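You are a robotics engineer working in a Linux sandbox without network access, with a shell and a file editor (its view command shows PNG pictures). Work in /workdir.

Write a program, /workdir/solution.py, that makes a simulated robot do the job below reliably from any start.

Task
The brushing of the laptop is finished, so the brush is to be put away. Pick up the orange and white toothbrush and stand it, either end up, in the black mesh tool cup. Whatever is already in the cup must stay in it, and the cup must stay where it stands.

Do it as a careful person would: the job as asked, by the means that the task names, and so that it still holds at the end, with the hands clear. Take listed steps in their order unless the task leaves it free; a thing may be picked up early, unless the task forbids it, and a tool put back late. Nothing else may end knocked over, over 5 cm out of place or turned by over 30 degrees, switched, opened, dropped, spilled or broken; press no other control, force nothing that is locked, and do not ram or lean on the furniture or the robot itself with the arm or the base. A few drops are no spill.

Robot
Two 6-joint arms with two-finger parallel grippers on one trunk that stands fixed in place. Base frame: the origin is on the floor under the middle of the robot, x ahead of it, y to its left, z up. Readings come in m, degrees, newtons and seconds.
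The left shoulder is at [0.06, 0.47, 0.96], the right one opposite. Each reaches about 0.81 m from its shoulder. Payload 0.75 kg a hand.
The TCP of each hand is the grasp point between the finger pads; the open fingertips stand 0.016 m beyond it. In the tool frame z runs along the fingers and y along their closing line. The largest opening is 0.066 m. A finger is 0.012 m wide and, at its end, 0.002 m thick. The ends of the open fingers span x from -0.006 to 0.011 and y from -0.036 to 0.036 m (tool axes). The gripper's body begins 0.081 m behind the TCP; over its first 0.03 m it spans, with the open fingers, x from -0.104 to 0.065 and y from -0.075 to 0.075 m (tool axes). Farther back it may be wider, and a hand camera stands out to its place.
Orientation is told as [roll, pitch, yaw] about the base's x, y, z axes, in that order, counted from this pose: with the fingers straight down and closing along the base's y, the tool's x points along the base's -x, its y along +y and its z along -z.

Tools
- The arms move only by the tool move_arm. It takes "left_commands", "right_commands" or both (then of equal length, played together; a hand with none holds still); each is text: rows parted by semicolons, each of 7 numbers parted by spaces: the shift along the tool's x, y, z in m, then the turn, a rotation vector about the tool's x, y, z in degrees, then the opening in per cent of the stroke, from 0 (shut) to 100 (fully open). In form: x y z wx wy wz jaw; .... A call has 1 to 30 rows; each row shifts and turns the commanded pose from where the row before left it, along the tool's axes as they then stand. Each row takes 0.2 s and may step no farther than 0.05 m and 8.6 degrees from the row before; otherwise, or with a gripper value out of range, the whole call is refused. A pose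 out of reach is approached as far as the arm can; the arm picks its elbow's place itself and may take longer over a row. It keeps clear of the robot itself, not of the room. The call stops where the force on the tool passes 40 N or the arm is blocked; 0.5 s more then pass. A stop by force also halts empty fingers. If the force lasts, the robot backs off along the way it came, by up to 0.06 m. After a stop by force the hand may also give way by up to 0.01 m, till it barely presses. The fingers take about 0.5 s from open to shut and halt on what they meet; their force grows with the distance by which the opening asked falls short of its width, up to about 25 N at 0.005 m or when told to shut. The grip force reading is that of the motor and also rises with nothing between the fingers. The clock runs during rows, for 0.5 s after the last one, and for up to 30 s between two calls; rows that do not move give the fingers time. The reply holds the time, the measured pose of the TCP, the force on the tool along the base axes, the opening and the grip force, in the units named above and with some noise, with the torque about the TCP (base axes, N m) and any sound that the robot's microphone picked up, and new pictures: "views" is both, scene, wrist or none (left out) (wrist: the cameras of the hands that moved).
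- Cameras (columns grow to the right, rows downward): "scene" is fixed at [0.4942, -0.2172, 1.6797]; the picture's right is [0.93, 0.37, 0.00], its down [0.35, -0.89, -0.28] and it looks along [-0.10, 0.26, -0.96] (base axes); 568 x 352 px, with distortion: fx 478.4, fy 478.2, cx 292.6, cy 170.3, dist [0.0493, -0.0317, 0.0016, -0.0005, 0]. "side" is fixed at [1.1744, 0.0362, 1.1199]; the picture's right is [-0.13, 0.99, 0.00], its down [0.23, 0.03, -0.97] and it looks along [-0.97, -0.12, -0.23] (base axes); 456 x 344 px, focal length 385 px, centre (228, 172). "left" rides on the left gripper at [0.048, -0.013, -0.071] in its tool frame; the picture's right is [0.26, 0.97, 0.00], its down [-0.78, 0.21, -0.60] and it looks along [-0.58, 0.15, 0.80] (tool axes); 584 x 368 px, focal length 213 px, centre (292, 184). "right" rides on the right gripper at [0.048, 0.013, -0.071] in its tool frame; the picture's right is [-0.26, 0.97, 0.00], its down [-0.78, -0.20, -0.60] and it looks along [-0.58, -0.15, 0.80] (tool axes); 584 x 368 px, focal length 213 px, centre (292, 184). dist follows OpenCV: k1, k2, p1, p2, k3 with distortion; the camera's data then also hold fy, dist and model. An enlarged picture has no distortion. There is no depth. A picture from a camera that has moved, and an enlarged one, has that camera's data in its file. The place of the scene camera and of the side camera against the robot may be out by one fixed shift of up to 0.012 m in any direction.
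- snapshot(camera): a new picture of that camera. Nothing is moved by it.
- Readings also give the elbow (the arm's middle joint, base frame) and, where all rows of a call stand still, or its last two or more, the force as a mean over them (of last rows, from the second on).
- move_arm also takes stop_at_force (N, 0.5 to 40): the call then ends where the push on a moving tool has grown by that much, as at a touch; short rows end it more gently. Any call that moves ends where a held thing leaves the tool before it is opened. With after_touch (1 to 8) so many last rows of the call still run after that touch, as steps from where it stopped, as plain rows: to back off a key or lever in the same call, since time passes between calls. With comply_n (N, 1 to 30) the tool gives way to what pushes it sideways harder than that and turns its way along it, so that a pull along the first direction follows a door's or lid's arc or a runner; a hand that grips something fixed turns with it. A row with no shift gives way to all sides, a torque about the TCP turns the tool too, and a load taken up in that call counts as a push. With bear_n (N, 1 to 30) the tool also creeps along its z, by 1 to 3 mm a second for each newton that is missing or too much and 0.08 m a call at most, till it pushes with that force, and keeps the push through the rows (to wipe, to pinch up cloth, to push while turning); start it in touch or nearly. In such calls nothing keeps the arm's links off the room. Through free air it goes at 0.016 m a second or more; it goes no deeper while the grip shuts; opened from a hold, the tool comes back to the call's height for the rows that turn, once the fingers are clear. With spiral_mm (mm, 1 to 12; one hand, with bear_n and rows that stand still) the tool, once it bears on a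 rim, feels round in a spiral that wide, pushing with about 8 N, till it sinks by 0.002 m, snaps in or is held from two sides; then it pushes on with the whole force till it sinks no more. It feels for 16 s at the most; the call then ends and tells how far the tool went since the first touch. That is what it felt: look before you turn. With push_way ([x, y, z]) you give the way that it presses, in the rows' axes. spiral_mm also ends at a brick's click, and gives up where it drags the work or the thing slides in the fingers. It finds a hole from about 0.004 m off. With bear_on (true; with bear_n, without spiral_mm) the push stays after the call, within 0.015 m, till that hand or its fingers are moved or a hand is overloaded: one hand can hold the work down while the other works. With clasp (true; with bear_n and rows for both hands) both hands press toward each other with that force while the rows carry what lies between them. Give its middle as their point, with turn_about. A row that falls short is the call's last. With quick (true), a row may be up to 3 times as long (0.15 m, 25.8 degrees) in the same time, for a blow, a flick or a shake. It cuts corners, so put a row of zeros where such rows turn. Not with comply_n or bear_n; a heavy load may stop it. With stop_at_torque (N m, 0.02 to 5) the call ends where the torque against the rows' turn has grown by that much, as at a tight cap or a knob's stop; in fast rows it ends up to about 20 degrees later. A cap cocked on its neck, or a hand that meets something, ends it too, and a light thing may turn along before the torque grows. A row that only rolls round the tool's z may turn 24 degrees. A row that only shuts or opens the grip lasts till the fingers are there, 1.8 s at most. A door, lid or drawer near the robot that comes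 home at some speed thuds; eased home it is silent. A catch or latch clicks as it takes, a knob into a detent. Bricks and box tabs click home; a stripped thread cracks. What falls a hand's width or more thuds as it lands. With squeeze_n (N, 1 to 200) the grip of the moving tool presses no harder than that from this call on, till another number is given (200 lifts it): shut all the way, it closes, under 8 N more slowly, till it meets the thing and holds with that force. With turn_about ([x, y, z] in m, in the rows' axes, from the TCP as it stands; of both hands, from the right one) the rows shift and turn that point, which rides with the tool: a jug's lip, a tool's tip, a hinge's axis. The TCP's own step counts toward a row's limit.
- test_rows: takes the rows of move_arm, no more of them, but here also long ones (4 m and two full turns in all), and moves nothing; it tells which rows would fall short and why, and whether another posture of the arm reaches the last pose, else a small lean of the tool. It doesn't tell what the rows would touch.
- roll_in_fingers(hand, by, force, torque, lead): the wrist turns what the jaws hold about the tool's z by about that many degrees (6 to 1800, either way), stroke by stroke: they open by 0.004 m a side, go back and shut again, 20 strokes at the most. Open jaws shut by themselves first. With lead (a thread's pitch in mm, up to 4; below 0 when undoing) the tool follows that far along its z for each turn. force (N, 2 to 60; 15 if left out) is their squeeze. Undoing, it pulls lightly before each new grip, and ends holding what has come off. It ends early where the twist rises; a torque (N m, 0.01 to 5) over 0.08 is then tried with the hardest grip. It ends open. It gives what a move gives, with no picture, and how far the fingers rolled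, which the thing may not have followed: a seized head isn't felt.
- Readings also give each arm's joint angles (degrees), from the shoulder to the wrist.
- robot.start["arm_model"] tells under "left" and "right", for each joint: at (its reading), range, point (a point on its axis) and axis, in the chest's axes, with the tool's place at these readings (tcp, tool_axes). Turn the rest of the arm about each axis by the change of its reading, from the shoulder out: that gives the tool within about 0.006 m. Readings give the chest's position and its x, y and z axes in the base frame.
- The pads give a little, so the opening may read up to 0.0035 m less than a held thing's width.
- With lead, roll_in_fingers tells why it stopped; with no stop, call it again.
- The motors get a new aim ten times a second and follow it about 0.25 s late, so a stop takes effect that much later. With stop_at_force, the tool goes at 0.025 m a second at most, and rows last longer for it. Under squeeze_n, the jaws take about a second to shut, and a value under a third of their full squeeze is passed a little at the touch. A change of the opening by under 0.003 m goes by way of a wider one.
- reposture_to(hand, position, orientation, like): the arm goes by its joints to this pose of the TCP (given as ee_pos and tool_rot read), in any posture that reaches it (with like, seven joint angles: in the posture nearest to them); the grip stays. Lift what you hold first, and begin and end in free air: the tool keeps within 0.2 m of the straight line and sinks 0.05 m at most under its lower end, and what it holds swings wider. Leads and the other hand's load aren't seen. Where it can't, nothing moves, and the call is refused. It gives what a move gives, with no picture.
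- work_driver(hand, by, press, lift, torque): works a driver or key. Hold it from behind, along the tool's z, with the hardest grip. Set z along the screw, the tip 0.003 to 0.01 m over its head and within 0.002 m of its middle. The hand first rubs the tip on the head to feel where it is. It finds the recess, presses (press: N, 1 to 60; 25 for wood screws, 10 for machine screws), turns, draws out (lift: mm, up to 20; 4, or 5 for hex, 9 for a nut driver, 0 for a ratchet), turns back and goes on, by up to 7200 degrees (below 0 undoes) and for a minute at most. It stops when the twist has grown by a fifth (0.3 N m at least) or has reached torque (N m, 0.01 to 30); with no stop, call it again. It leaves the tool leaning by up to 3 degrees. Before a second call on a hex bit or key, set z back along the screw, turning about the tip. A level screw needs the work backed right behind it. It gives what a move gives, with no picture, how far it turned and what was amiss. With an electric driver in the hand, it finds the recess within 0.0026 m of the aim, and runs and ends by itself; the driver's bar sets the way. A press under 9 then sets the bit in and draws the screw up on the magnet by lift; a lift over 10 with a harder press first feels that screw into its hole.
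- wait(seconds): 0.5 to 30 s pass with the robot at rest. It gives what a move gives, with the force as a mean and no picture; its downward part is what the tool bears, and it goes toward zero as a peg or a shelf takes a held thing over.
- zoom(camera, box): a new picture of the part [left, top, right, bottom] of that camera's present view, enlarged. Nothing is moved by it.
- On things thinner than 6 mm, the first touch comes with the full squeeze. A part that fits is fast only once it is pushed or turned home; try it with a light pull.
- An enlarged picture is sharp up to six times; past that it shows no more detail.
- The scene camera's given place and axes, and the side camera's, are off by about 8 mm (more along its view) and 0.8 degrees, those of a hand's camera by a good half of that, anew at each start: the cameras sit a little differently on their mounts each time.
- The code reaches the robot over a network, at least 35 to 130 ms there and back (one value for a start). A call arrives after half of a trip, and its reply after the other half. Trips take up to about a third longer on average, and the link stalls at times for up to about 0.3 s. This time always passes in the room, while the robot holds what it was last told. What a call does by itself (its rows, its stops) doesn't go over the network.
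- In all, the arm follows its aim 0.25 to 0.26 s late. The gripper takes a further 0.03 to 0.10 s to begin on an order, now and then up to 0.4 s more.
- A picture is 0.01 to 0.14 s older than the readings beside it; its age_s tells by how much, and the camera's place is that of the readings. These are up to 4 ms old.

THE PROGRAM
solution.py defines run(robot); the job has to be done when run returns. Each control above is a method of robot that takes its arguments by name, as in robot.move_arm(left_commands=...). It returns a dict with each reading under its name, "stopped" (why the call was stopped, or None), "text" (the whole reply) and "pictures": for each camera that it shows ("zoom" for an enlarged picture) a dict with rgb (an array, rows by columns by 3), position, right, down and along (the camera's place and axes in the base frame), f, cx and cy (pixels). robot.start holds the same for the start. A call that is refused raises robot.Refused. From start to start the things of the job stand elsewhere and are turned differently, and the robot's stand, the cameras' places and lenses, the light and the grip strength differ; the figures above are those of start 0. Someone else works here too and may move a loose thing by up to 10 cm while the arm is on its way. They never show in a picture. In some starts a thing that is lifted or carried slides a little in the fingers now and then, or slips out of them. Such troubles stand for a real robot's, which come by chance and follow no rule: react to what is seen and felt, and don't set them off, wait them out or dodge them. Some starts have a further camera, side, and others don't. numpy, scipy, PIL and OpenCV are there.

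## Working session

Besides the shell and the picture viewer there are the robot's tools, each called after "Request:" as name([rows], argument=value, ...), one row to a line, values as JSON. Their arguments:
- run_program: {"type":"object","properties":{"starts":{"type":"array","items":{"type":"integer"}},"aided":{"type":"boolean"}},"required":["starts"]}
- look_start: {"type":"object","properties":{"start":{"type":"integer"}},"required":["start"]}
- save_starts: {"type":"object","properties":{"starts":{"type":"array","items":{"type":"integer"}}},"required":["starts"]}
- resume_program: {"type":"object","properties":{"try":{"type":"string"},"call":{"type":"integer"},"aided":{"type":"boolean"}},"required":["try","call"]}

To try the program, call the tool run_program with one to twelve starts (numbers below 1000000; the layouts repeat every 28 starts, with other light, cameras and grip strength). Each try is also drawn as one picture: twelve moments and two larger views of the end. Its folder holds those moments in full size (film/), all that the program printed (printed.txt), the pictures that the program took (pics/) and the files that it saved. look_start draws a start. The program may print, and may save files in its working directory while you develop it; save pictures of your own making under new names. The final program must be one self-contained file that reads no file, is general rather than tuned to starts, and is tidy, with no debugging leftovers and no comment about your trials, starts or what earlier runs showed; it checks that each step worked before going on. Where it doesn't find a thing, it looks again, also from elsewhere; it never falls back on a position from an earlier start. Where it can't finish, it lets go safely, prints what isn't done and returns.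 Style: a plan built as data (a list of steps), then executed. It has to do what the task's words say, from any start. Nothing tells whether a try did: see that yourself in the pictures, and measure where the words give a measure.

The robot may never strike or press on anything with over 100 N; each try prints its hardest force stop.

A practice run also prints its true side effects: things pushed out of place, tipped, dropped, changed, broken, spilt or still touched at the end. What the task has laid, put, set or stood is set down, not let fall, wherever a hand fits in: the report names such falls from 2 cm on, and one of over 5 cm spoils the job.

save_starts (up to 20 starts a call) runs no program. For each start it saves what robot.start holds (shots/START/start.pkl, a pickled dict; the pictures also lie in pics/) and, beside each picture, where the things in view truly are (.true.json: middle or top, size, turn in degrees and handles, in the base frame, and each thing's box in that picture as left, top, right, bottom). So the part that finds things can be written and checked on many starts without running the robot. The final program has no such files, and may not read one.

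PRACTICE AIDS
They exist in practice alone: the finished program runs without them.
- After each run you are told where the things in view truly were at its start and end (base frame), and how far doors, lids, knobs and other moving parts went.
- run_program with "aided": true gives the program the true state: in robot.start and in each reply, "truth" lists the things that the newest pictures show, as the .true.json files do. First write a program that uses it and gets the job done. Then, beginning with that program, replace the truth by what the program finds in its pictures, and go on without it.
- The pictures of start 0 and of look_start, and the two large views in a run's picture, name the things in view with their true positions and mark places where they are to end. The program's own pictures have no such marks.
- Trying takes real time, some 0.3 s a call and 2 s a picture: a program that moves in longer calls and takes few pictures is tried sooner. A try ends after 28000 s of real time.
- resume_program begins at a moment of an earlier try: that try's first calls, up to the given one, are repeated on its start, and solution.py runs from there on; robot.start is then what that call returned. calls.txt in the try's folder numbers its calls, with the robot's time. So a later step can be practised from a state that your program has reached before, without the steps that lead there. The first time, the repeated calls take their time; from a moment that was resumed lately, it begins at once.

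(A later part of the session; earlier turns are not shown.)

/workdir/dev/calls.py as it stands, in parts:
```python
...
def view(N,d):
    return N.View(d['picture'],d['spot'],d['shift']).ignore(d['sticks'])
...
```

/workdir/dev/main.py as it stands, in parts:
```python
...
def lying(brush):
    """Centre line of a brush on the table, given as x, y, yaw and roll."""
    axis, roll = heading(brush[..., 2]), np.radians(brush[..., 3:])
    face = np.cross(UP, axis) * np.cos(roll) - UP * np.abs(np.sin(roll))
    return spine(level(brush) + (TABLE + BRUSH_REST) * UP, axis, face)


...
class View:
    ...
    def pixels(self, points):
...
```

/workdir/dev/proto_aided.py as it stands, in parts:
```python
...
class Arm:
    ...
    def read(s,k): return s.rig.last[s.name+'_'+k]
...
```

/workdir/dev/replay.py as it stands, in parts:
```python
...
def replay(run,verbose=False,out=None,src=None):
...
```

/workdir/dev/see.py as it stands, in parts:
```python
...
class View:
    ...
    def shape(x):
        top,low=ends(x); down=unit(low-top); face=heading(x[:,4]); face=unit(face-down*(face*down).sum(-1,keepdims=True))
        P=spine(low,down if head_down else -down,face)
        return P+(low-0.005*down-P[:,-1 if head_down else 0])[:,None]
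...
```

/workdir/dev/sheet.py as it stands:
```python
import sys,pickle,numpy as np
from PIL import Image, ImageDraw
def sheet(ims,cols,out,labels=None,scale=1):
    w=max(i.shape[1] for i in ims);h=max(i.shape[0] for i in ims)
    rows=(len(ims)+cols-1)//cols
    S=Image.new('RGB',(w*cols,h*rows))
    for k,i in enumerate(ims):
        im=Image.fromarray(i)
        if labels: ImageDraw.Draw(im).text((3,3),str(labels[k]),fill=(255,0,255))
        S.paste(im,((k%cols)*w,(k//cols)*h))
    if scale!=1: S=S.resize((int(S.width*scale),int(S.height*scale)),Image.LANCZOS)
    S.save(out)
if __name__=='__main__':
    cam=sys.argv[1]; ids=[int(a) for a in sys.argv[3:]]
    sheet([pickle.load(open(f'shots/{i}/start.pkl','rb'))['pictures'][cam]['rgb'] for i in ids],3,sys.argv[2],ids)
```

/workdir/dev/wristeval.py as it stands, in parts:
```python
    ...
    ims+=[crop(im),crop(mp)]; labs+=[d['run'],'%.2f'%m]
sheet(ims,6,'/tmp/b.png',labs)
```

View /workdir/runs/013_start39/film.png

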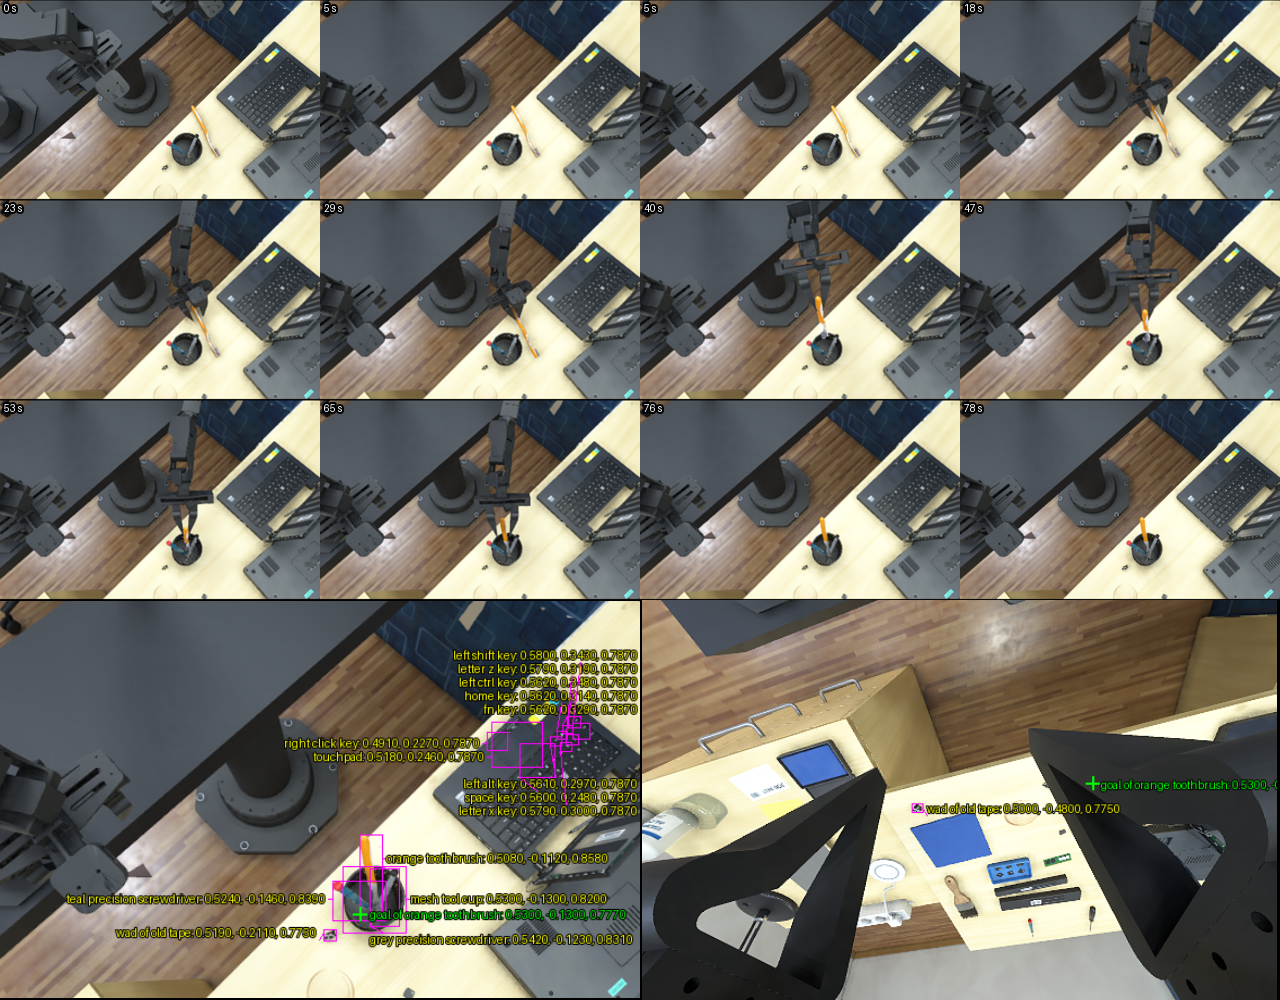

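```bash
cd /workdir; cat > dev/fault.py <<'E'


_run = run
def run(robot):
    import pickle
    FAULT = '@FAULT@'
    rng = np.random.default_rng(int(abs(robot.start['left_ee_pos'][0]) * 1e4) + @SEED@)
    log = []
    st = dict(rows=0, at=int(rng.integers(@LO@, @HI@)), fired=False, held=False)
    def raw(name, kw):
        if name != 'move_arm' or st['fired']:
            return getattr(robot, name)(**kw)
        key = next(iter(kw)); rows = kw[key].split(';'); arm = key.split('_')[0]
        if st['held']:
            if st['rows'] + len(rows) > st['at']:
                n = max(st['at'] - st['rows'], 1); st['fired'] = True
                print('FAULT', FAULT, 'at row', st['at'], 'call', len(log) + 1)
                r = robot.move_arm(**{key: ';'.join(rows[:n])})
                if FAULT == 'drop':
                    r = robot.move_arm(**{key: ';'.join(['0 0 0 0 0 0 45'] * 3 + ['0 0 0 0 0 0 0'] * 3)})
                    return dict(r, stopped='the held thing has left the tool')
                robot.move_arm(**{key: '0 0 0 0 0 0 0;0 0 0 0 0 0 0'}, squeeze_n=1)
                robot.move_arm(**{key: '0 0 0 0 0 0 0;0 0 0 0 0 0 0'}, squeeze_n=200)
                return robot.move_arm(**{key: ';'.join(rows[n:] or ['0 0 0 0 0 0 0'])})
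            st['rows'] += len(rows)
        r = robot.move_arm(**kw)
        st['held'] = float(rows[-1].split()[-1]) == 0 and 0.0012 < r[arm + '_grip_width'] < 0.02
        return r
    class Spy:
        start = robot.start
        Refused = robot.Refused
        def __getattr__(self, name):
            def f(**kw):
                try: r = raw(name, kw)
                except robot.Refused as e:
                    log.append((name, kw, str(e))); raise
                log.append((name, kw, r)); return r
            return f
    try: _run(Spy())
    finally: pickle.dump((robot.start, log), open('log.pkl', 'wb'))
E
cat > dev/mk.sh <<'E'
#!/bin/bash
# mk.sh FAULT LO HI SEED
cd /workdir; (cat dev/main.py; sed "s/@FAULT@/$1/;s/@LO@/$2/;s/@HI@/$3/;s/@SEED@/$4/" dev/fault.py) > solution.py
E
chmod +x dev/mk.sh; dev/mk.sh drop 4 36 0; python3 -c "import ast;ast.parse(open('/workdir/solution.py').read())"
```

```text
(no output)
```

Request:
run_program(starts=[22,0,3,6,9,12], aided=true)

```text
start 22: the program ran to its end; ended at 119 s after 84 calls; force stops 0; side effects: none; picture: runs/014_start22/film.png
truly, at the start (base frame, m): orange toothbrush middle [0.598, -0.023, 0.777], turned 172.0 degrees; mesh tool cup middle [0.58, -0.13, 0.82], turned -90.0 degrees; teal precision screwdriver middle [0.574, -0.146, 0.84], turned -98.0 degrees; grey precision screwdriver middle [0.59, -0.123, 0.83], turned -143.0 degrees; wad of old tape middle [0.569, -0.211, 0.775]; right click key middle [0.541, 0.227, 0.787], slid to -0.0 (shut 0.0, open 0.001); wad of old tape middle [0.55, -0.48, 0.775]
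truly, at the end (base frame, m): orange toothbrush middle [0.561, -0.119, 0.853], turned 133.0 degrees; mesh tool cup middle [0.58, -0.13, 0.82], turned -90.0 degrees; row of bristles middle [0.529, -0.08, 0.929], turned to 0.0 degrees (shut -55.0, open 55.0); row of bristles middle [0.53, -0.081, 0.926], turned to 0.0 degrees (shut -55.0, open 55.0); row of bristles middle [0.531, -0.082, 0.924], turned to 0.0 degrees (shut -55.0, open 55.0); row of bristles middle [0.532, -0.084, 0.921], turned to 0.0 degrees (shut -55.0, open 55.0); row of bristles middle [0.533, -0.085, 0.919], turned to 0.0 degrees (shut -55.0, open 55.0); row of bristles middle [0.534, -0.086, 0.916], turned to 0.0 degrees (shut -55.0, open 55.0); row of bristles middle [0.535, -0.087, 0.914], turned to 0.0 degrees (shut -55.0, open 55.0); row of bristles middle [0.537, -0.089, 0.911], turned to 0.0 degrees (shut -55.0, open 55.0); teal precision screwdriver middle [0.574, -0.146, 0.839], turned -98.0 degrees; right click key middle [0.541, 0.227, 0.787], slid to -0.0 (shut 0.0, open 0.001); touchpad middle [0.568, 0.246, 0.787], slid to -0.0 (shut 0.0, open 0.001); wad of old tape middle [0.55, -0.48, 0.775]; wad of old tape middle [0.569, -0.211, 0.775]; grey precision screwdriver middle [0.592, -0.123, 0.831], turned -141.0 degrees
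truly, parts that move: right click key slides from 0 (shut) to 1 (open) mm: -0 at the start, -0 to -0 on the way, -0 at the end; touchpad slides from 0 (shut) to 1 (open) mm: -0 at the start, -0 to -0 on the way, -0 at the end; home key slides from 0 (shut) to 1 (open) mm: -0 at the start, -0 to -0 on the way, -0 at the end; fn key slides from 0 (shut) to 1 (open) mm: -0 at the start, -0 to -0 on the way, -0 at the end; left alt key slides from 0 (shut) to 1 (open) mm: -0 at the start, -0 to -0 on the way, -0 at the end; left ctrl key slides from 0 (shut) to 1 (open) mm: -0 at the start, -0 to -0 on the way, -0 at the end; row of bristles turns from -55 (shut) to 55 (open) degrees: -0 at the start, -0 to -0 on the way, -0 at the end; row of bristles turns from -55 (shut) to 55 (open) degrees: -0 at the start, -0 to -0 on the way, -0 at the end
FAULT drop at row 15 call 26
Could not lift it: the brush has left the fingers.
The toothbrush stands in the cup.

start 0: the program ran to its end; ended at 266 s after 204 calls; force stops 0; side effects: none; picture: runs/014_start0/film.png
truly, at the start (base frame, m): orange toothbrush middle [0.583, -0.02, 0.777], turned -177.0 degrees; mesh tool cup middle [0.53, -0.13, 0.82], turned -90.0 degrees; teal precision screwdriver middle [0.524, -0.146, 0.84], turned -98.0 degrees; grey precision screwdriver middle [0.54, -0.123, 0.83], turned -143.0 degrees; wad of old tape middle [0.519, -0.211, 0.775]; right click key middle [0.491, 0.227, 0.787], slid to -0.0 (shut 0.0, open 0.001); right arrow key middle [0.547, 0.105, 0.787], slid to -0.0 (shut 0.0, open 0.001); down arrow key middle [0.548, 0.126, 0.787], slid to -0.0 (shut 0.0, open 0.001); left arrow key middle [0.548, 0.146, 0.787], slid to -0.0 (shut 0.0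, open 0.001); page down key middle [0.559, 0.105, 0.787], slid to -0.0 (shut 0.0, open 0.001); up arrow key middle [0.56, 0.125, 0.787], slid to -0.0 (shut 0.0, open 0.001); touchpad middle [0.518, 0.246, 0.787], slid to -0.0 (shut 0.0, open 0.001); page up key middle [0.56, 0.146, 0.787], slid to -0.0 (shut 0.0, open 0.001); right ctrl key middle [0.558, 0.165, 0.787], slid to -0.0 (shut 0.0, open 0.001); menu key middle [0.559, 0.183, 0.787], slid to -0.0 (shut 0.0, open 0.001); right shift key middle [0.575, 0.119, 0.787], slid to -0.0 (shut 0.0, open 0.001)
truly, at the end (base frame, m): orange toothbrush middle [0.498, -0.122, 0.868], turned 171.0 degrees; mesh tool cup middle [0.53, -0.13, 0.82], turned -90.0 degrees; row of bristles middle [0.484, -0.122, 0.958], turned to 0.0 degrees (shut -55.0, open 55.0); teal precision screwdriver middle [0.524, -0.146, 0.84], turned -98.0 degrees; right click key middle [0.491, 0.227, 0.787], slid to -0.0 (shut 0.0, open 0.001); touchpad middle [0.518, 0.246, 0.787], slid to -0.0 (shut 0.0, open 0.001); fn key middle [0.562, 0.329, 0.787], slid to -0.0 (shut 0.0, open 0.001); home key middle [0.562, 0.314, 0.787], slid to -0.0 (shut 0.0, open 0.001); left ctrl key middle [0.562, 0.348, 0.787], slid to -0.0 (shut 0.0, open 0.001); left alt key middle [0.561, 0.297, 0.787], slid to -0.0 (shut 0.0, open 0.001); wad of old tape middle [0.5, -0.48, 0.775]; wad of old tape middle [0.519, -0.211, 0.775]; space key middle [0.56, 0.248, 0.787], slid to -0.0 (shut 0.0, open 0.001); grey precision screwdriver middle [0.541, -0.123, 0.83], turned -142.0 degrees; letter z key middle [0.579, 0.319, 0.787], slid to -0.0 (shut 0.0, open 0.001); left shift key middle [0.58, 0.343, 0.787], slid to -0.0 (shut 0.0, open 0.001)
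truly, parts that move: right click key slides from 0 (shut) to 1 (open) mm: -0 at the start, -0 to -0 on the way, -0 at the end; right arrow key slides from 0 (shut) to 1 (open) mm: -0 at the start, -0 to -0 on the way, -0 at the end; down arrow key slides from 0 (shut) to 1 (open) mm: -0 at the start, -0 to -0 on the way, -0 at the end; left arrow key slides from 0 (shut) to 1 (open) mm: -0 at the start, -0 to -0 on the way, -0 at the end; page down key slides from 0 (shut) to 1 (open) mm: -0 at the start, -0 to -0 on the way, -0 at the end; up arrow key slides from 0 (shut) to 1 (open) mm: -0 at the start, -0 to -0 on the way, -0 at the end; touchpad slides from 0 (shut) to 1 (open) mm: -0 at the start, -0 to -0 on the way, -0 at the end; page up key slides from 0 (shut) to 1 (open) mm: -0 at the start, -0 to -0 on the way, -0 at the end
FAULT drop at row 18 call 28
Could not turn the brush upright: the brush has left the fingers.
Could not see that it stands: the brush is not seen to stand in the cup.
Could not centre the fingers on it: the brush is no longer where it was.
Could not centre the fingers on it: the brush is no longer where it was.
Could not centre the fingers on it: the brush is no longer where it was.
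Could not centre the fingers on it: the brush is no longer where it was.
Could not centre the fingers on it: the brush is no longer where it was.
Could not centre the fingers on it: the brush is no longer where it was.
Not done: the toothbrush was not seen to stand in the cup.

start 3: the program ran to its end; ended at 129 s after 90 calls; force stops 0; side effects: none; picture: runs/014_start3/film.png
truly, at the start (base frame, m): orange toothbrush middle [0.551, 0.029, 0.777], turned -163.0 degrees; mesh tool cup middle [0.53, -0.13, 0.82], turned -90.0 degrees; teal precision screwdriver middle [0.524, -0.146, 0.84], turned -98.0 degrees; grey precision screwdriver middle [0.54, -0.123, 0.83], turned -143.0 degrees; wad of old tape middle [0.519, -0.211, 0.775]; right click key middle [0.491, 0.227, 0.787], slid to -0.0 (shut 0.0, open 0.001); right arrow key middle [0.547, 0.105, 0.787], slid to -0.0 (shut 0.0, open 0.001); down arrow key middle [0.548, 0.126, 0.787], slid to -0.0 (shut 0.0, open 0.001); left arrow key middle [0.548, 0.146, 0.787], slid to -0.0 (shut 0.0, open 0.001); page down key middle [0.559, 0.105, 0.787], slid to -0.0 (shut 0.0, open 0.001); up arrow key middle [0.56, 0.125, 0.787], slid to -0.0 (shut 0.0, open 0.001); touchpad middle [0.518, 0.246, 0.787], slid to -0.0 (shut 0.0, open 0.001); page up key middle [0.56, 0.146, 0.787], slid to -0.0 (shut 0.0, open 0.001); right ctrl key middle [0.558, 0.165, 0.787], slid to -0.0 (shut 0.0, open 0.001); menu key middle [0.559, 0.183, 0.787], slid to -0.0 (shut 0.0, open 0.001); right shift key middle [0.575, 0.119, 0.787], slid to -0.0 (shut 0.0, open 0.001)
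truly, at the end (base frame, m): orange toothbrush middle [0.503, -0.117, 0.862], turned 156.0 degrees; mesh tool cup middle [0.53, -0.13, 0.82], turned -90.0 degrees; row of bristles middle [0.474, -0.102, 0.947], turned to 0.0 degrees (shut -55.0, open 55.0); row of bristles middle [0.475, -0.102, 0.944], turned to 0.0 degrees (shut -55.0, open 55.0); row of bristles middle [0.476, -0.103, 0.941], turned to 0.0 degrees (shut -55.0, open 55.0); row of bristles middle [0.477, -0.103, 0.938], turned to 0.0 degrees (shut -55.0, open 55.0); row of bristles middle [0.478, -0.104, 0.936], turned to 0.0 degrees (shut -55.0, open 55.0); row of bristles middle [0.479, -0.104, 0.933], turned to 0.0 degrees (shut -55.0, open 55.0); row of bristles middle [0.48, -0.105, 0.93], turned to 0.0 degrees (shut -55.0, open 55.0); row of bristles middle [0.481, -0.105, 0.927], turned to 0.0 degrees (shut -55.0, open 55.0); row of bristles middle [0.482, -0.105, 0.924], turned to 0.0 degrees (shut -55.0, open 55.0); teal precision screwdriver middle [0.524, -0.146, 0.84], turned -98.0 degrees; right click key middle [0.491, 0.227, 0.787], slid to -0.0 (shut 0.0, open 0.001); touchpad middle [0.518, 0.246, 0.787], slid to -0.0 (shut 0.0, open 0.001); wad of old tape middle [0.5, -0.48, 0.775]; wad of old tape middle [0.519, -0.211, 0.775]
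truly, parts that move: right click key slides from 0 (shut) to 1 (open) mm: -0 at the start, -0 to -0 on the way, -0 at the end; right arrow key slides from 0 (shut) to 1 (open) mm: -0 at the start, -0 to -0 on the way, -0 at the end; down arrow key slides from 0 (shut) to 1 (open) mm: -0 at the start, -0 to -0 on the way, -0 at the end; left arrow key slides from 0 (shut) to 1 (open) mm: -0 at the start, -0 to -0 on the way, -0 at the end; page down key slides from 0 (shut) to 1 (open) mm: -0 at the start, -0 to -0 on the way, -0 at the end; up arrow key slides from 0 (shut) to 1 (open) mm: -0 at the start, -0 to -0 on the way, -0 at the end; touchpad slides from 0 (shut) to 1 (open) mm: -0 at the start, -0 to -0 on the way, -0 at the end; page up key slides from 0 (shut) to 1 (open) mm: -0 at the start, -0 to -0 on the way, -0 at the end
FAULT drop at row 7 call 27
Could not lift it: the brush has left the fingers.
The toothbrush stands in the cup.

start 6: the program ran to its end; ended at 121 s after 94 calls; force stops 0; side effects: none; picture: runs/014_start6/film.png
truly, at the start (base frame, m): orange toothbrush middle [0.592, -0.011, 0.777], turned 31.0 degrees; mesh tool cup middle [0.58, -0.13, 0.82], turned -90.0 degrees; teal precision screwdriver middle [0.574, -0.146, 0.84], turned -98.0 degrees; grey precision screwdriver middle [0.59, -0.123, 0.83], turned -143.0 degrees; wad of old tape middle [0.569, -0.211, 0.775]; right click key middle [0.54, 0.227, 0.787], slid to -0.0 (shut 0.0, open 0.001); right arrow key middle [0.597, 0.106, 0.787], slid to -0.0 (shut 0.0, open 0.001); down arrow key middle [0.598, 0.126, 0.787], slid to -0.0 (shut 0.0, open 0.001); left arrow key middle [0.598, 0.146, 0.787], slid to -0.0 (shut 0.0, open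 0.001); page down key middle [0.609, 0.105, 0.787], slid to -0.0 (shut 0.0, open 0.001); up arrow key middle [0.61, 0.125, 0.787], slid to -0.0 (shut 0.0, open 0.001); page up key middle [0.61, 0.146, 0.787], slid to -0.0 (shut 0.0, open 0.001); touchpad middle [0.568, 0.246, 0.787], slid to -0.0 (shut 0.0, open 0.001); right ctrl key middle [0.608, 0.165, 0.787], slid to -0.0 (shut 0.0, open 0.001); right shift key middle [0.625, 0.119, 0.787], slid to -0.0 (shut 0.0, open 0.001); menu key middle [0.609, 0.183, 0.787], slid to -0.0 (shut 0.0, open 0.001)
truly, at the end (base frame, m): orange toothbrush middle [0.562, -0.118, 0.855], turned -27.0 degrees; mesh tool cup middle [0.58, -0.13, 0.82], turned -90.0 degrees; teal precision screwdriver middle [0.575, -0.145, 0.839], turned -94.0 degrees; right click key middle [0.54, 0.227, 0.787], slid to -0.0 (shut 0.0, open 0.001); touchpad middle [0.568, 0.246, 0.787], slid to -0.0 (shut 0.0, open 0.001); wad of old tape middle [0.55, -0.48, 0.775]; wad of old tape middle [0.569, -0.211, 0.775]; fn key middle [0.612, 0.329, 0.787], slid to -0.0 (shut 0.0, open 0.001); home key middle [0.612, 0.314, 0.787], slid to -0.0 (shut 0.0, open 0.001); left ctrl key middle [0.612, 0.348, 0.787], slid to -0.0 (shut 0.0, open 0.001); left alt key middle [0.611, 0.297, 0.787], slid to -0.0 (shut 0.0, open 0.001); grey precision screwdriver middle [0.592, -0.123, 0.831], turned -142.0 degrees
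truly, parts that move: right click key slides from 0 (shut) to 1 (open) mm: -0 at the start, -0 to -0 on the way, -0 at the end; right arrow key slides from 0 (shut) to 1 (open) mm: -0 at the start, -0 to -0 on the way, -0 at the end; down arrow key slides from 0 (shut) to 1 (open) mm: -0 at the start, -0 to -0 on the way, -0 at the end; left arrow key slides from 0 (shut) to 1 (open) mm: -0 at the start, -0 to -0 on the way, -0 at the end; page down key slides from 0 (shut) to 1 (open) mm: -0 at the start, -0 to -0 on the way, -0 at the end; up arrow key slides from 0 (shut) to 1 (open) mm: -0 at the start, -0 to -0 on the way, -0 at the end; page up key slides from 0 (shut) to 1 (open) mm: -0 at the start, -0 to -0 on the way, -0 at the end; touchpad slides from 0 (shut) to 1 (open) mm: -0 at the start, -0 to -0 on the way, -0 at the end
FAULT drop at row 10 call 32
Could not lift it: the brush has left the fingers.
The toothbrush stands in the cup.

start 9: the program ran to its end; ended at 112 s after 85 calls; force stops 0; side effects: none; picture: runs/014_start9/film.png
truly, at the start (base frame, m): orange toothbrush middle [0.574, -0.023, 0.777], turned -1.0 degrees; mesh tool cup middle [0.53, -0.13, 0.82], turned -90.0 degrees; teal precision screwdriver middle [0.524, -0.146, 0.84], turned -98.0 degrees; grey precision screwdriver middle [0.54, -0.123, 0.83], turned -143.0 degrees; right arrow key middle [0.547, 0.106, 0.787], slid to -0.0 (shut 0.0, open 0.001); right click key middle [0.49, 0.227, 0.787], slid to -0.0 (shut 0.0, open 0.001); down arrow key middle [0.548, 0.126, 0.787], slid to -0.0 (shut 0.0, open 0.001); page down key middle [0.559, 0.105, 0.787], slid to -0.0 (shut 0.0, open 0.001); left arrow key middle [0.548, 0.146, 0.787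], slid to -0.0 (shut 0.0, open 0.001); up arrow key middle [0.56, 0.125, 0.787], slid to -0.0 (shut 0.0, open 0.001); page up key middle [0.56, 0.146, 0.787], slid to -0.0 (shut 0.0, open 0.001); wad of old tape middle [0.519, -0.211, 0.775]; right ctrl key middle [0.558, 0.165, 0.787], slid to -0.0 (shut 0.0, open 0.001); right shift key middle [0.575, 0.119, 0.787], slid to -0.0 (shut 0.0, open 0.001); menu key middle [0.559, 0.183, 0.787], slid to -0.0 (shut 0.0, open 0.001); touchpad middle [0.518, 0.246, 0.787], slid to -0.0 (shut 0.0, open 0.001)
truly, at the end (base frame, m): orange toothbrush middle [0.509, -0.119, 0.857], turned -25.0 degrees; mesh tool cup middle [0.53, -0.13, 0.82], turned -90.0 degrees; teal precision screwdriver middle [0.525, -0.145, 0.839], turned -95.0 degrees; right click key middle [0.49, 0.227, 0.787], slid to -0.0 (shut 0.0, open 0.001); touchpad middle [0.518, 0.246, 0.787], slid to -0.0 (shut 0.0, open 0.001); wad of old tape middle [0.5, -0.48, 0.775]; wad of old tape middle [0.519, -0.211, 0.775]; grey precision screwdriver middle [0.542, -0.122, 0.831], turned -139.0 degrees; home key middle [0.562, 0.314, 0.787], slid to -0.0 (shut 0.0, open 0.001); fn key middle [0.562, 0.329, 0.787], slid to -0.0 (shut 0.0, open 0.001); left alt key middle [0.561, 0.297, 0.787], slid to -0.0 (shut 0.0, open 0.001); left ctrl key middle [0.562, 0.348, 0.787], slid to -0.0 (shut 0.0, open 0.001); space key middle [0.56, 0.248, 0.787], slid to -0.0 (shut 0.0, open 0.001); letter z key middle [0.579, 0.319, 0.787], slid to -0.0 (shut 0.0, open 0.001); letter x key middle [0.579, 0.3, 0.787], slid to -0.0 (shut 0.0, open 0.001); left shift key middle [0.58, 0.343, 0.787], slid to -0.0 (shut 0.0, open 0.001)
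truly, parts that move: right arrow key slides from 0 (shut) to 1 (open) mm: -0 at the start, -0 to -0 on the way, -0 at the end; right click key slides from 0 (shut) to 1 (open) mm: -0 at the start, -0 to -0 on the way, -0 at the end; down arrow key slides from 0 (shut) to 1 (open) mm: -0 at the start, -0 to -0 on the way, -0 at the end; page down key slides from 0 (shut) to 1 (open) mm: -0 at the start, -0 to -0 on the way, -0 at the end; left arrow key slides from 0 (shut) to 1 (open) mm: -0 at the start, -0 to -0 on the way, -0 at the end; up arrow key slides from 0 (shut) to 1 (open) mm: -0 at the start, -0 to -0 on the way, -0 at the end; page up key slides from 0 (shut) to 1 (open) mm: -0 at the start, -0 to -0 on the way, -0 at the end; right ctrl key slides from 0 (shut) to 1 (open) mm: -0 at the start, -0 to -0 on the way, -0 at the end
FAULT drop at row 14 call 28
Could not lift it: the brush has left the fingers.
The toothbrush stands in the cup.

start 12: the program ran to its end; ended at 115 s after 84 calls; force stops 0; side effects: none; picture: runs/014_start12/film.png
truly, at the start (base frame, m): orange toothbrush middle [0.541, -0.005, 0.777], turned -160.0 degrees; mesh tool cup middle [0.53, -0.13, 0.82], turned -90.0 degrees; teal precision screwdriver middle [0.524, -0.146, 0.84], turned -98.0 degrees; grey precision screwdriver middle [0.54, -0.123, 0.83], turned -143.0 degrees; right arrow key middle [0.547, 0.106, 0.787], slid to -0.0 (shut 0.0, open 0.001); right click key middle [0.49, 0.227, 0.787], slid to -0.0 (shut 0.0, open 0.001); down arrow key middle [0.548, 0.126, 0.787], slid to -0.0 (shut 0.0, open 0.001); page down key middle [0.559, 0.105, 0.787], slid to -0.0 (shut 0.0, open 0.001); left arrow key middle [0.548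, 0.146, 0.787], slid to -0.0 (shut 0.0, open 0.001); up arrow key middle [0.56, 0.125, 0.787], slid to -0.0 (shut 0.0, open 0.001); page up key middle [0.56, 0.146, 0.787], slid to -0.0 (shut 0.0, open 0.001); right ctrl key middle [0.558, 0.165, 0.787], slid to -0.0 (shut 0.0, open 0.001); right shift key middle [0.575, 0.119, 0.787], slid to -0.0 (shut 0.0, open 0.001); menu key middle [0.559, 0.183, 0.787], slid to -0.0 (shut 0.0, open 0.001); touchpad middle [0.518, 0.246, 0.787], slid to -0.0 (shut 0.0, open 0.001); slash key middle [0.576, 0.153, 0.787], slid to -0.0 (shut 0.0, open 0.001)
truly, at the end (base frame, m): orange toothbrush middle [0.508, -0.122, 0.852], turned 160.0 degrees; mesh tool cup middle [0.53, -0.13, 0.82], turned -90.0 degrees; row of bristles middle [0.455, -0.102, 0.924], turned to 0.0 degrees (shut -55.0, open 55.0); row of bristles middle [0.456, -0.103, 0.921], turned to 0.0 degrees (shut -55.0, open 55.0); teal precision screwdriver middle [0.525, -0.145, 0.839], turned -92.0 degrees; right click key middle [0.49, 0.227, 0.787], slid to -0.0 (shut 0.0, open 0.001); touchpad middle [0.518, 0.246, 0.787], slid to -0.0 (shut 0.0, open 0.001); wad of old tape middle [0.519, -0.211, 0.775]; wad of old tape middle [0.5, -0.48, 0.775]; fn key middle [0.562, 0.329, 0.787], slid to -0.0 (shut 0.0, open 0.001); home key middle [0.562, 0.314, 0.787], slid to -0.0 (shut 0.0, open 0.001); left ctrl key middle [0.562, 0.348, 0.787], slid to -0.0 (shut 0.0, open 0.001); left alt key middle [0.561, 0.297, 0.787], slid to -0.0 (shut 0.0, open 0.001); grey precision screwdriver middle [0.542, -0.122, 0.831], turned -138.0 degrees; space key middle [0.56, 0.248, 0.787], slid to -0.0 (shut 0.0, open 0.001); letter z key middle [0.579, 0.319, 0.787],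 slid to -0.0 (shut 0.0, open 0.001)
truly, parts that move: right arrow key slides from 0 (shut) to 1 (open) mm: -0 at the start, -0 to -0 on the way, -0 at the end; right click key slides from 0 (shut) to 1 (open) mm: -0 at the start, -0 to -0 on the way, -0 at the end; down arrow key slides from 0 (shut) to 1 (open) mm: -0 at the start, -0 to -0 on the way, -0 at the end; page down key slides from 0 (shut) to 1 (open) mm: -0 at the start, -0 to -0 on the way, -0 at the end; left arrow key slides from 0 (shut) to 1 (open) mm: -0 at the start, -0 to -0 on the way, -0 at the end; up arrow key slides from 0 (shut) to 1 (open) mm: -0 at the start, -0 to -0 on the way, -0 at the end; page up key slides from 0 (shut) to 1 (open) mm: -0 at the start, -0 to -0 on the way, -0 at the end; right ctrl key slides from 0 (shut) to 1 (open) mm: -0 at the start, -0 to -0 on the way, -0 at the end
FAULT drop at row 23 call 28
Could not turn the brush upright: the brush has left the fingers.
The toothbrush stands in the cup.
```

```bash
cd /workdir; python3 dev/summ.py runs/014_*; python3 dev/replay.py runs/014_start0 -v -p /tmp/a.png 2>&1 | grep -v "pinch it\|set it on" | cut -c1-190 | sed -n 8,52p
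```

```text
014_start0   calls 203 cup events [] release(foot,drop) (2, 1) in hand (57, 57, 65) stops 1 8
014_start12  calls 83 cup events [] release(foot,drop) (2, 15) in hand (59, 56, 78) stops 1 1
014_start22  calls 83 cup events [] release(foot,drop) (2, 13) in hand (55, 55, 58) stops 1 1
014_start3   calls 89 cup events [] release(foot,drop) (1, 3) in hand (50, 38, 62) stops 1 1
014_start6   calls 93 cup events [] release(foot,drop) (1, 12) in hand (79, 76, 89) stops 1 1
014_start9   calls 84 cup events [] release(foot,drop) (3, 11) in hand (56, 55, 57) stops 1 1
   [10] wrist match 0.71 [  0.58   -0.027 181.      0.   ] d [ 3. -2.]
   [10] wrist match 0.71 [  0.58   -0.027 181.      0.   ] d [ 3. -2.]
 11 centre th l n= 4 [487. -19. 812.] F [-12  18   6] w 0.0361 B ([0.583, -0.02, 0.777], -177.0, 83, 0.767) C ([0.53, -0.13], 0)  
   [12] wrist match 0.75 [  0.58   -0.027 181.      0.   ] d [-1.  0.]
   [12] wrist match 0.75 [  0.58   -0.027 181.      0.   ] d [-1.  0.]
 26 lift it   l n=17 [523. -22. 963.] F [ 0  0 -8] w 0.0054 B ([0.579, -0.024, 0.953], -178.0, 84, 0.944) C ([0.53, -0.13], 0)  
 28 turn the  l n=30 [522. -20. 965.] F [ 18 -28   0] w 0.0001 B ([0.578, -0.047, 0.778], 179.0, 48, 0.766) C ([0.53, -0.13], 0) the held thing has left the tool [('heard', 'thud')]
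Could not turn the brush upright: the brush has left the fingers.
 29 clear the l n=11 [ 454.  -15. 1048.] F [ 13 -24   2] w 0.0001 B ([0.578, -0.047, 0.778], 179.0, 48, 0.766) C ([0.53, -0.13], 0)  
 30 clear the l n=18 [ 279.  332. 1089.] F [ 9 -7  5] w 0.0001 B ([0.578, -0.047, 0.778], 179.0, 48, 0.766) C ([0.53, -0.13], 0)  
   [33] standing 0.00
 35 reach for l n=25 [403.  -5. 864.] F [-6 13  4] w 0.0359 B ([0.578, -0.047, 0.778], 179.0, 48, 0.766) C ([0.53, -0.13], 0)  
   grip left (29, False, np.float64(45.0), np.float64(-20.0), 55)
   [36] wrist match 0.47 [  0.577  -0.052 179.    120.   ] d [ 1. -3.]
   [36] wrist match 0.47 [  0.577  -0.052 179.    120.   ] d [ 1. -3.]
 38 centre th l n= 7 [453. -30. 842.] F [-10  15   5] w 0.0359 B ([0.578, -0.047, 0.778], 179.0, 48, 0.766) C ([0.53, -0.13], 0)  
   [39] wrist match 0.59 [  0.569  -0.05  178.5   120.   ] d [-9.  1.]
   [39] wrist match 0.59 [  0.569  -0.05  178.5   120.   ] d [-9.  1.]
 40 centre th l n= 4 [478. -35. 816.] F [-10  14   5] w 0.0359 B ([0.578, -0.047, 0.778], 179.0, 48, 0.766) C ([0.53, -0.13], 0)  
   [41] wrist match 0.64 [  0.572  -0.05  178.5   120.   ] d [3. 0.]
   [41] wrist match 0.64 [  0.572  -0.05  178.5   120.   ] d [3. 0.]
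 60 lift it   l n=18 [512. -50. 973.] F [  0   0 -10] w 0.0061 B ([0.575, -0.046, 0.965], 180.0, 54, 0.947) C ([0.53, -0.13], 0)  
 62 turn the  l n=18 [ 481.  -86. 1077.] F [ 21 -24   5] w 0.0059 B ([0.493, -0.101, 1.019], 161.0, 81, 0.924) C ([0.53, -0.13], 0)  
   [63] held match 0.74 dpinch [-11. -10.   0.] dtip [-2.  9. -2.] tip [ 0.524 -0.095  0.931]
   way [-0.866  0.5    0.   ] axis [-0.246  0.103  0.964] toolz [ 0.346 -0.799 -0.491] shift [0.002 0.014 0.   ]
 64 aim its t l n= 2 [ 488.  -96. 1085.] F [-19  22  -8] w 0.0057 B ([0.501, -0.111, 1.028], 159.0, 81, 0.933) C ([0.53, -0.13], 0)  
 65 aim its t l n= 6 [ 488.  -97. 1047.] F [ 24 -24   4] w 0.0057 B ([0.5, -0.111, 0.989], 162.0, 81, 0.894) C ([0.53, -0.13], 0)  
   [66] held match 0.73 dpinch [-2.  1.  0.] dtip [-3.  2. -1.] tip [ 0.527 -0.103  0.901]
 67 lean it t l n= 3 [ 492.  -98. 1068.] F [-22  20  -6] w 0.0057 B ([0.502, -0.114, 1.01], 154.0, 83, 0.915) C ([0.53, -0.13], 0)  
   [68] held match 0.75 dpinch [0. 0. 0.] dtip [0. 0. 0.] tip [ 0.527 -0.109  0.921]
   way [-0.866  0.5    0.   ] axis [-0.195  0.112  0.974] toolz [ 0.302 -0.813 -0.497] shift [0.001 0.015 0.   ]
 69 guide the l n= 9 [ 492.  -97. 1006.] F [ 3 -4  6] w 0.0057 B ([0.501, -0.113, 0.948], 155.0, 83, 0.853) C ([0.53, -0.13], 0)  
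 70 guide the l n= 2 [ 498.  -97. 1006.] F [-20  17  -2] w 0.0057 B ([0.507, -0.113, 0.949], 153.0, 83, 0.853) C ([0.53, -0.13], 0)  
   [71] held match 0.74 dpinch [ 0. -2.  0.] dtip [ 0.  1. -1.] tip [ 0.531 -0.106  0.859]
 85 let go an l n= 4 [ 505. -105.  924.] F [-9  9 -1] w 0.0329 B ([0.506, -0.123, 0.866], 171.0, 78, 0.771) C ([0.53, -0.13], 0)  
 86 let go an l n= 5 [ 506. -106.  934.] F [-3  0 -8] w 0.0329 B ([0.498, -0.12, 0.871], -159.0, 84, 0.776) C ([0.53, -0.13], 0)  
 87 let go an l n=12 [ 476.  -33. 1005.] F [ 15 -15  -3] w 0.0329 B ([0.498, -0.122, 0.868], 171.0, 85, 0.773) C ([0.53, -0.13], 0)  
 88 let go an l n=20 [ 280.  329. 1085.] F [ 9 -6  4] w 0.0329 B ([0.498, -0.122, 0.868], 171.0, 85, 0.773) C ([0.53, -0.13], 0)  
   [89] standing 0.00
Could not see that it stands: the brush is not seen to stand in the cup.
   [92] standing 0.00
105 reach for l n=20 [424.  36. 878.] F [-10  20   2] w 0.0363 B ([0.498, -0.122, 0.868], 171.0, 85, 0.773) C ([0.53, -0.13], 0)  
   grip left (8, True, np.float64(35.0), np.float64(20.0), 55)
   [106] wrist match 0.12 [  0.586   0.106   0.5   180.   ] d [11. 32.]
   [106] wrist match 0.12 [  0.586   0.106   0.5   180.   ] d [11. 32.]
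```

View /workdir/runs/014_start0/film.png

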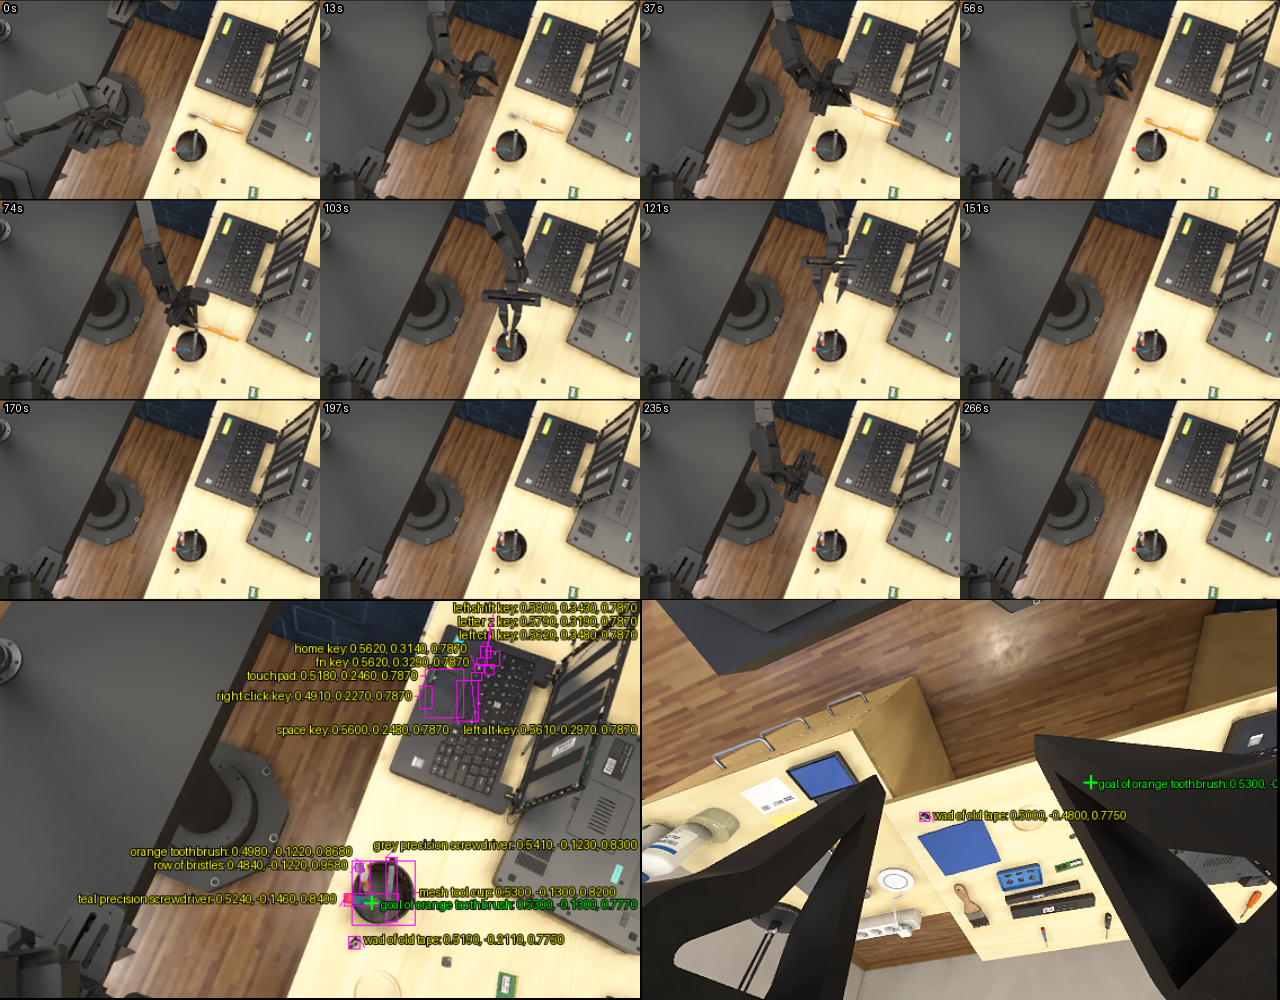

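```bash
cd /workdir; cat > /tmp/s.py <<'E'
import sys,pickle,numpy as np,cv2
sys.path.insert(0,'dev')
import replay
from sheet import sheet
ims=[];labs=[]
orig=replay.load
class Stop(BaseException): pass
def load(p):
    m=orig(p); ms=m.match_standing_brush; fl=m.find_lying_brush; n=[0]
    def st(view,cup):
        r=ms(view,cup); n[0]+=1
        if n[0]==2:
            ims.append(view.picture['rgb']); ims.append(np.uint8(np.dstack([view.orange,view.pale,view.white])*255)); labs.extend(['',''])
            print('pic',view.picture['rgb'].shape)
        return r
    def f(view,c,r):
        b,mt=fl(view,c,r)
        if n[0]>=3:
            print('lying',b.round(3),round(mt,2),view.picture['rgb'].shape,view.eye.round(2))
            if mt>0.3 and len(ims)<4:
                im=view.picture['rgb'].copy()
                for u in view.pixels(m.lying(b)): cv2.circle(im,tuple(u.round().astype(int).tolist()),1,(0,255,0),-1)
                ims.append(im); ims.append(np.uint8(np.dstack([view.orange,view.pale,view.white])*255)); labs.extend(['%.2f'%mt,''])
            if len(ims)>=4: raise Stop
        return b,mt
    m.match_standing_brush=st; m.find_lying_brush=f
    return m
replay.load=load
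try: replay.replay('runs/014_start0')
except Stop: pass
ims=[cv2.resize(i,(int(i.shape[1]*500/i.shape[0]),500)) for i in ims]
sheet(ims,2,'/tmp/b.png',labs)
E
python3 /tmp/s.py | grep "lying\|pic"
```

```text
pic (351, 568, 3)
lying [  0.513   0.384  91.5   180.   ] 0.16 (352, 568, 3) [ 0.49 -0.22  1.68]
lying [  0.587   0.301 331.5   165.   ] 0.18 (351, 568, 3) [ 0.49 -0.22  1.68]
lying [  0.513  -0.146 101.5     0.   ] 0.13 (351, 568, 3) [ 0.49 -0.22  1.68]
lying [  0.522  -0.108 145.5   -30.   ] 0.17 (351, 568, 3) [ 0.49 -0.22  1.68]
lying [  0.495  -0.058 282.    180.   ] 0.15 (351, 568, 3) [ 0.49 -0.22  1.68]
lying [  0.513  -0.142 103.5     0.   ] 0.0 (351, 568, 3) [ 0.49 -0.22  1.68]
lying [  0.519   0.339 344.5     0.   ] 0.16 (351, 568, 3) [ 0.49 -0.22  1.68]
lying [  0.588   0.303 334.     90.   ] 0.19 (351, 568, 3) [ 0.49 -0.22  1.68]
lying [  0.418  -0.195 229.      0.   ] 0.0 (351, 568, 3) [ 0.49 -0.22  1.68]
lying [  0.495  -0.058 282.    180.   ] 0.16 (351, 568, 3) [ 0.49 -0.22  1.68]
lying [  0.513  -0.142 103.5     0.   ] 0.0 (351, 568, 3) [ 0.49 -0.22  1.68]
lying [  0.472   0.203  90.    -60.   ] 0.29 (351, 568, 3) [ 0.49 -0.22  1.68]
lying [  0.576   0.088  -2.5   180.   ] 0.47 (351, 568, 3) [ 0.49 -0.22  1.68]
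```

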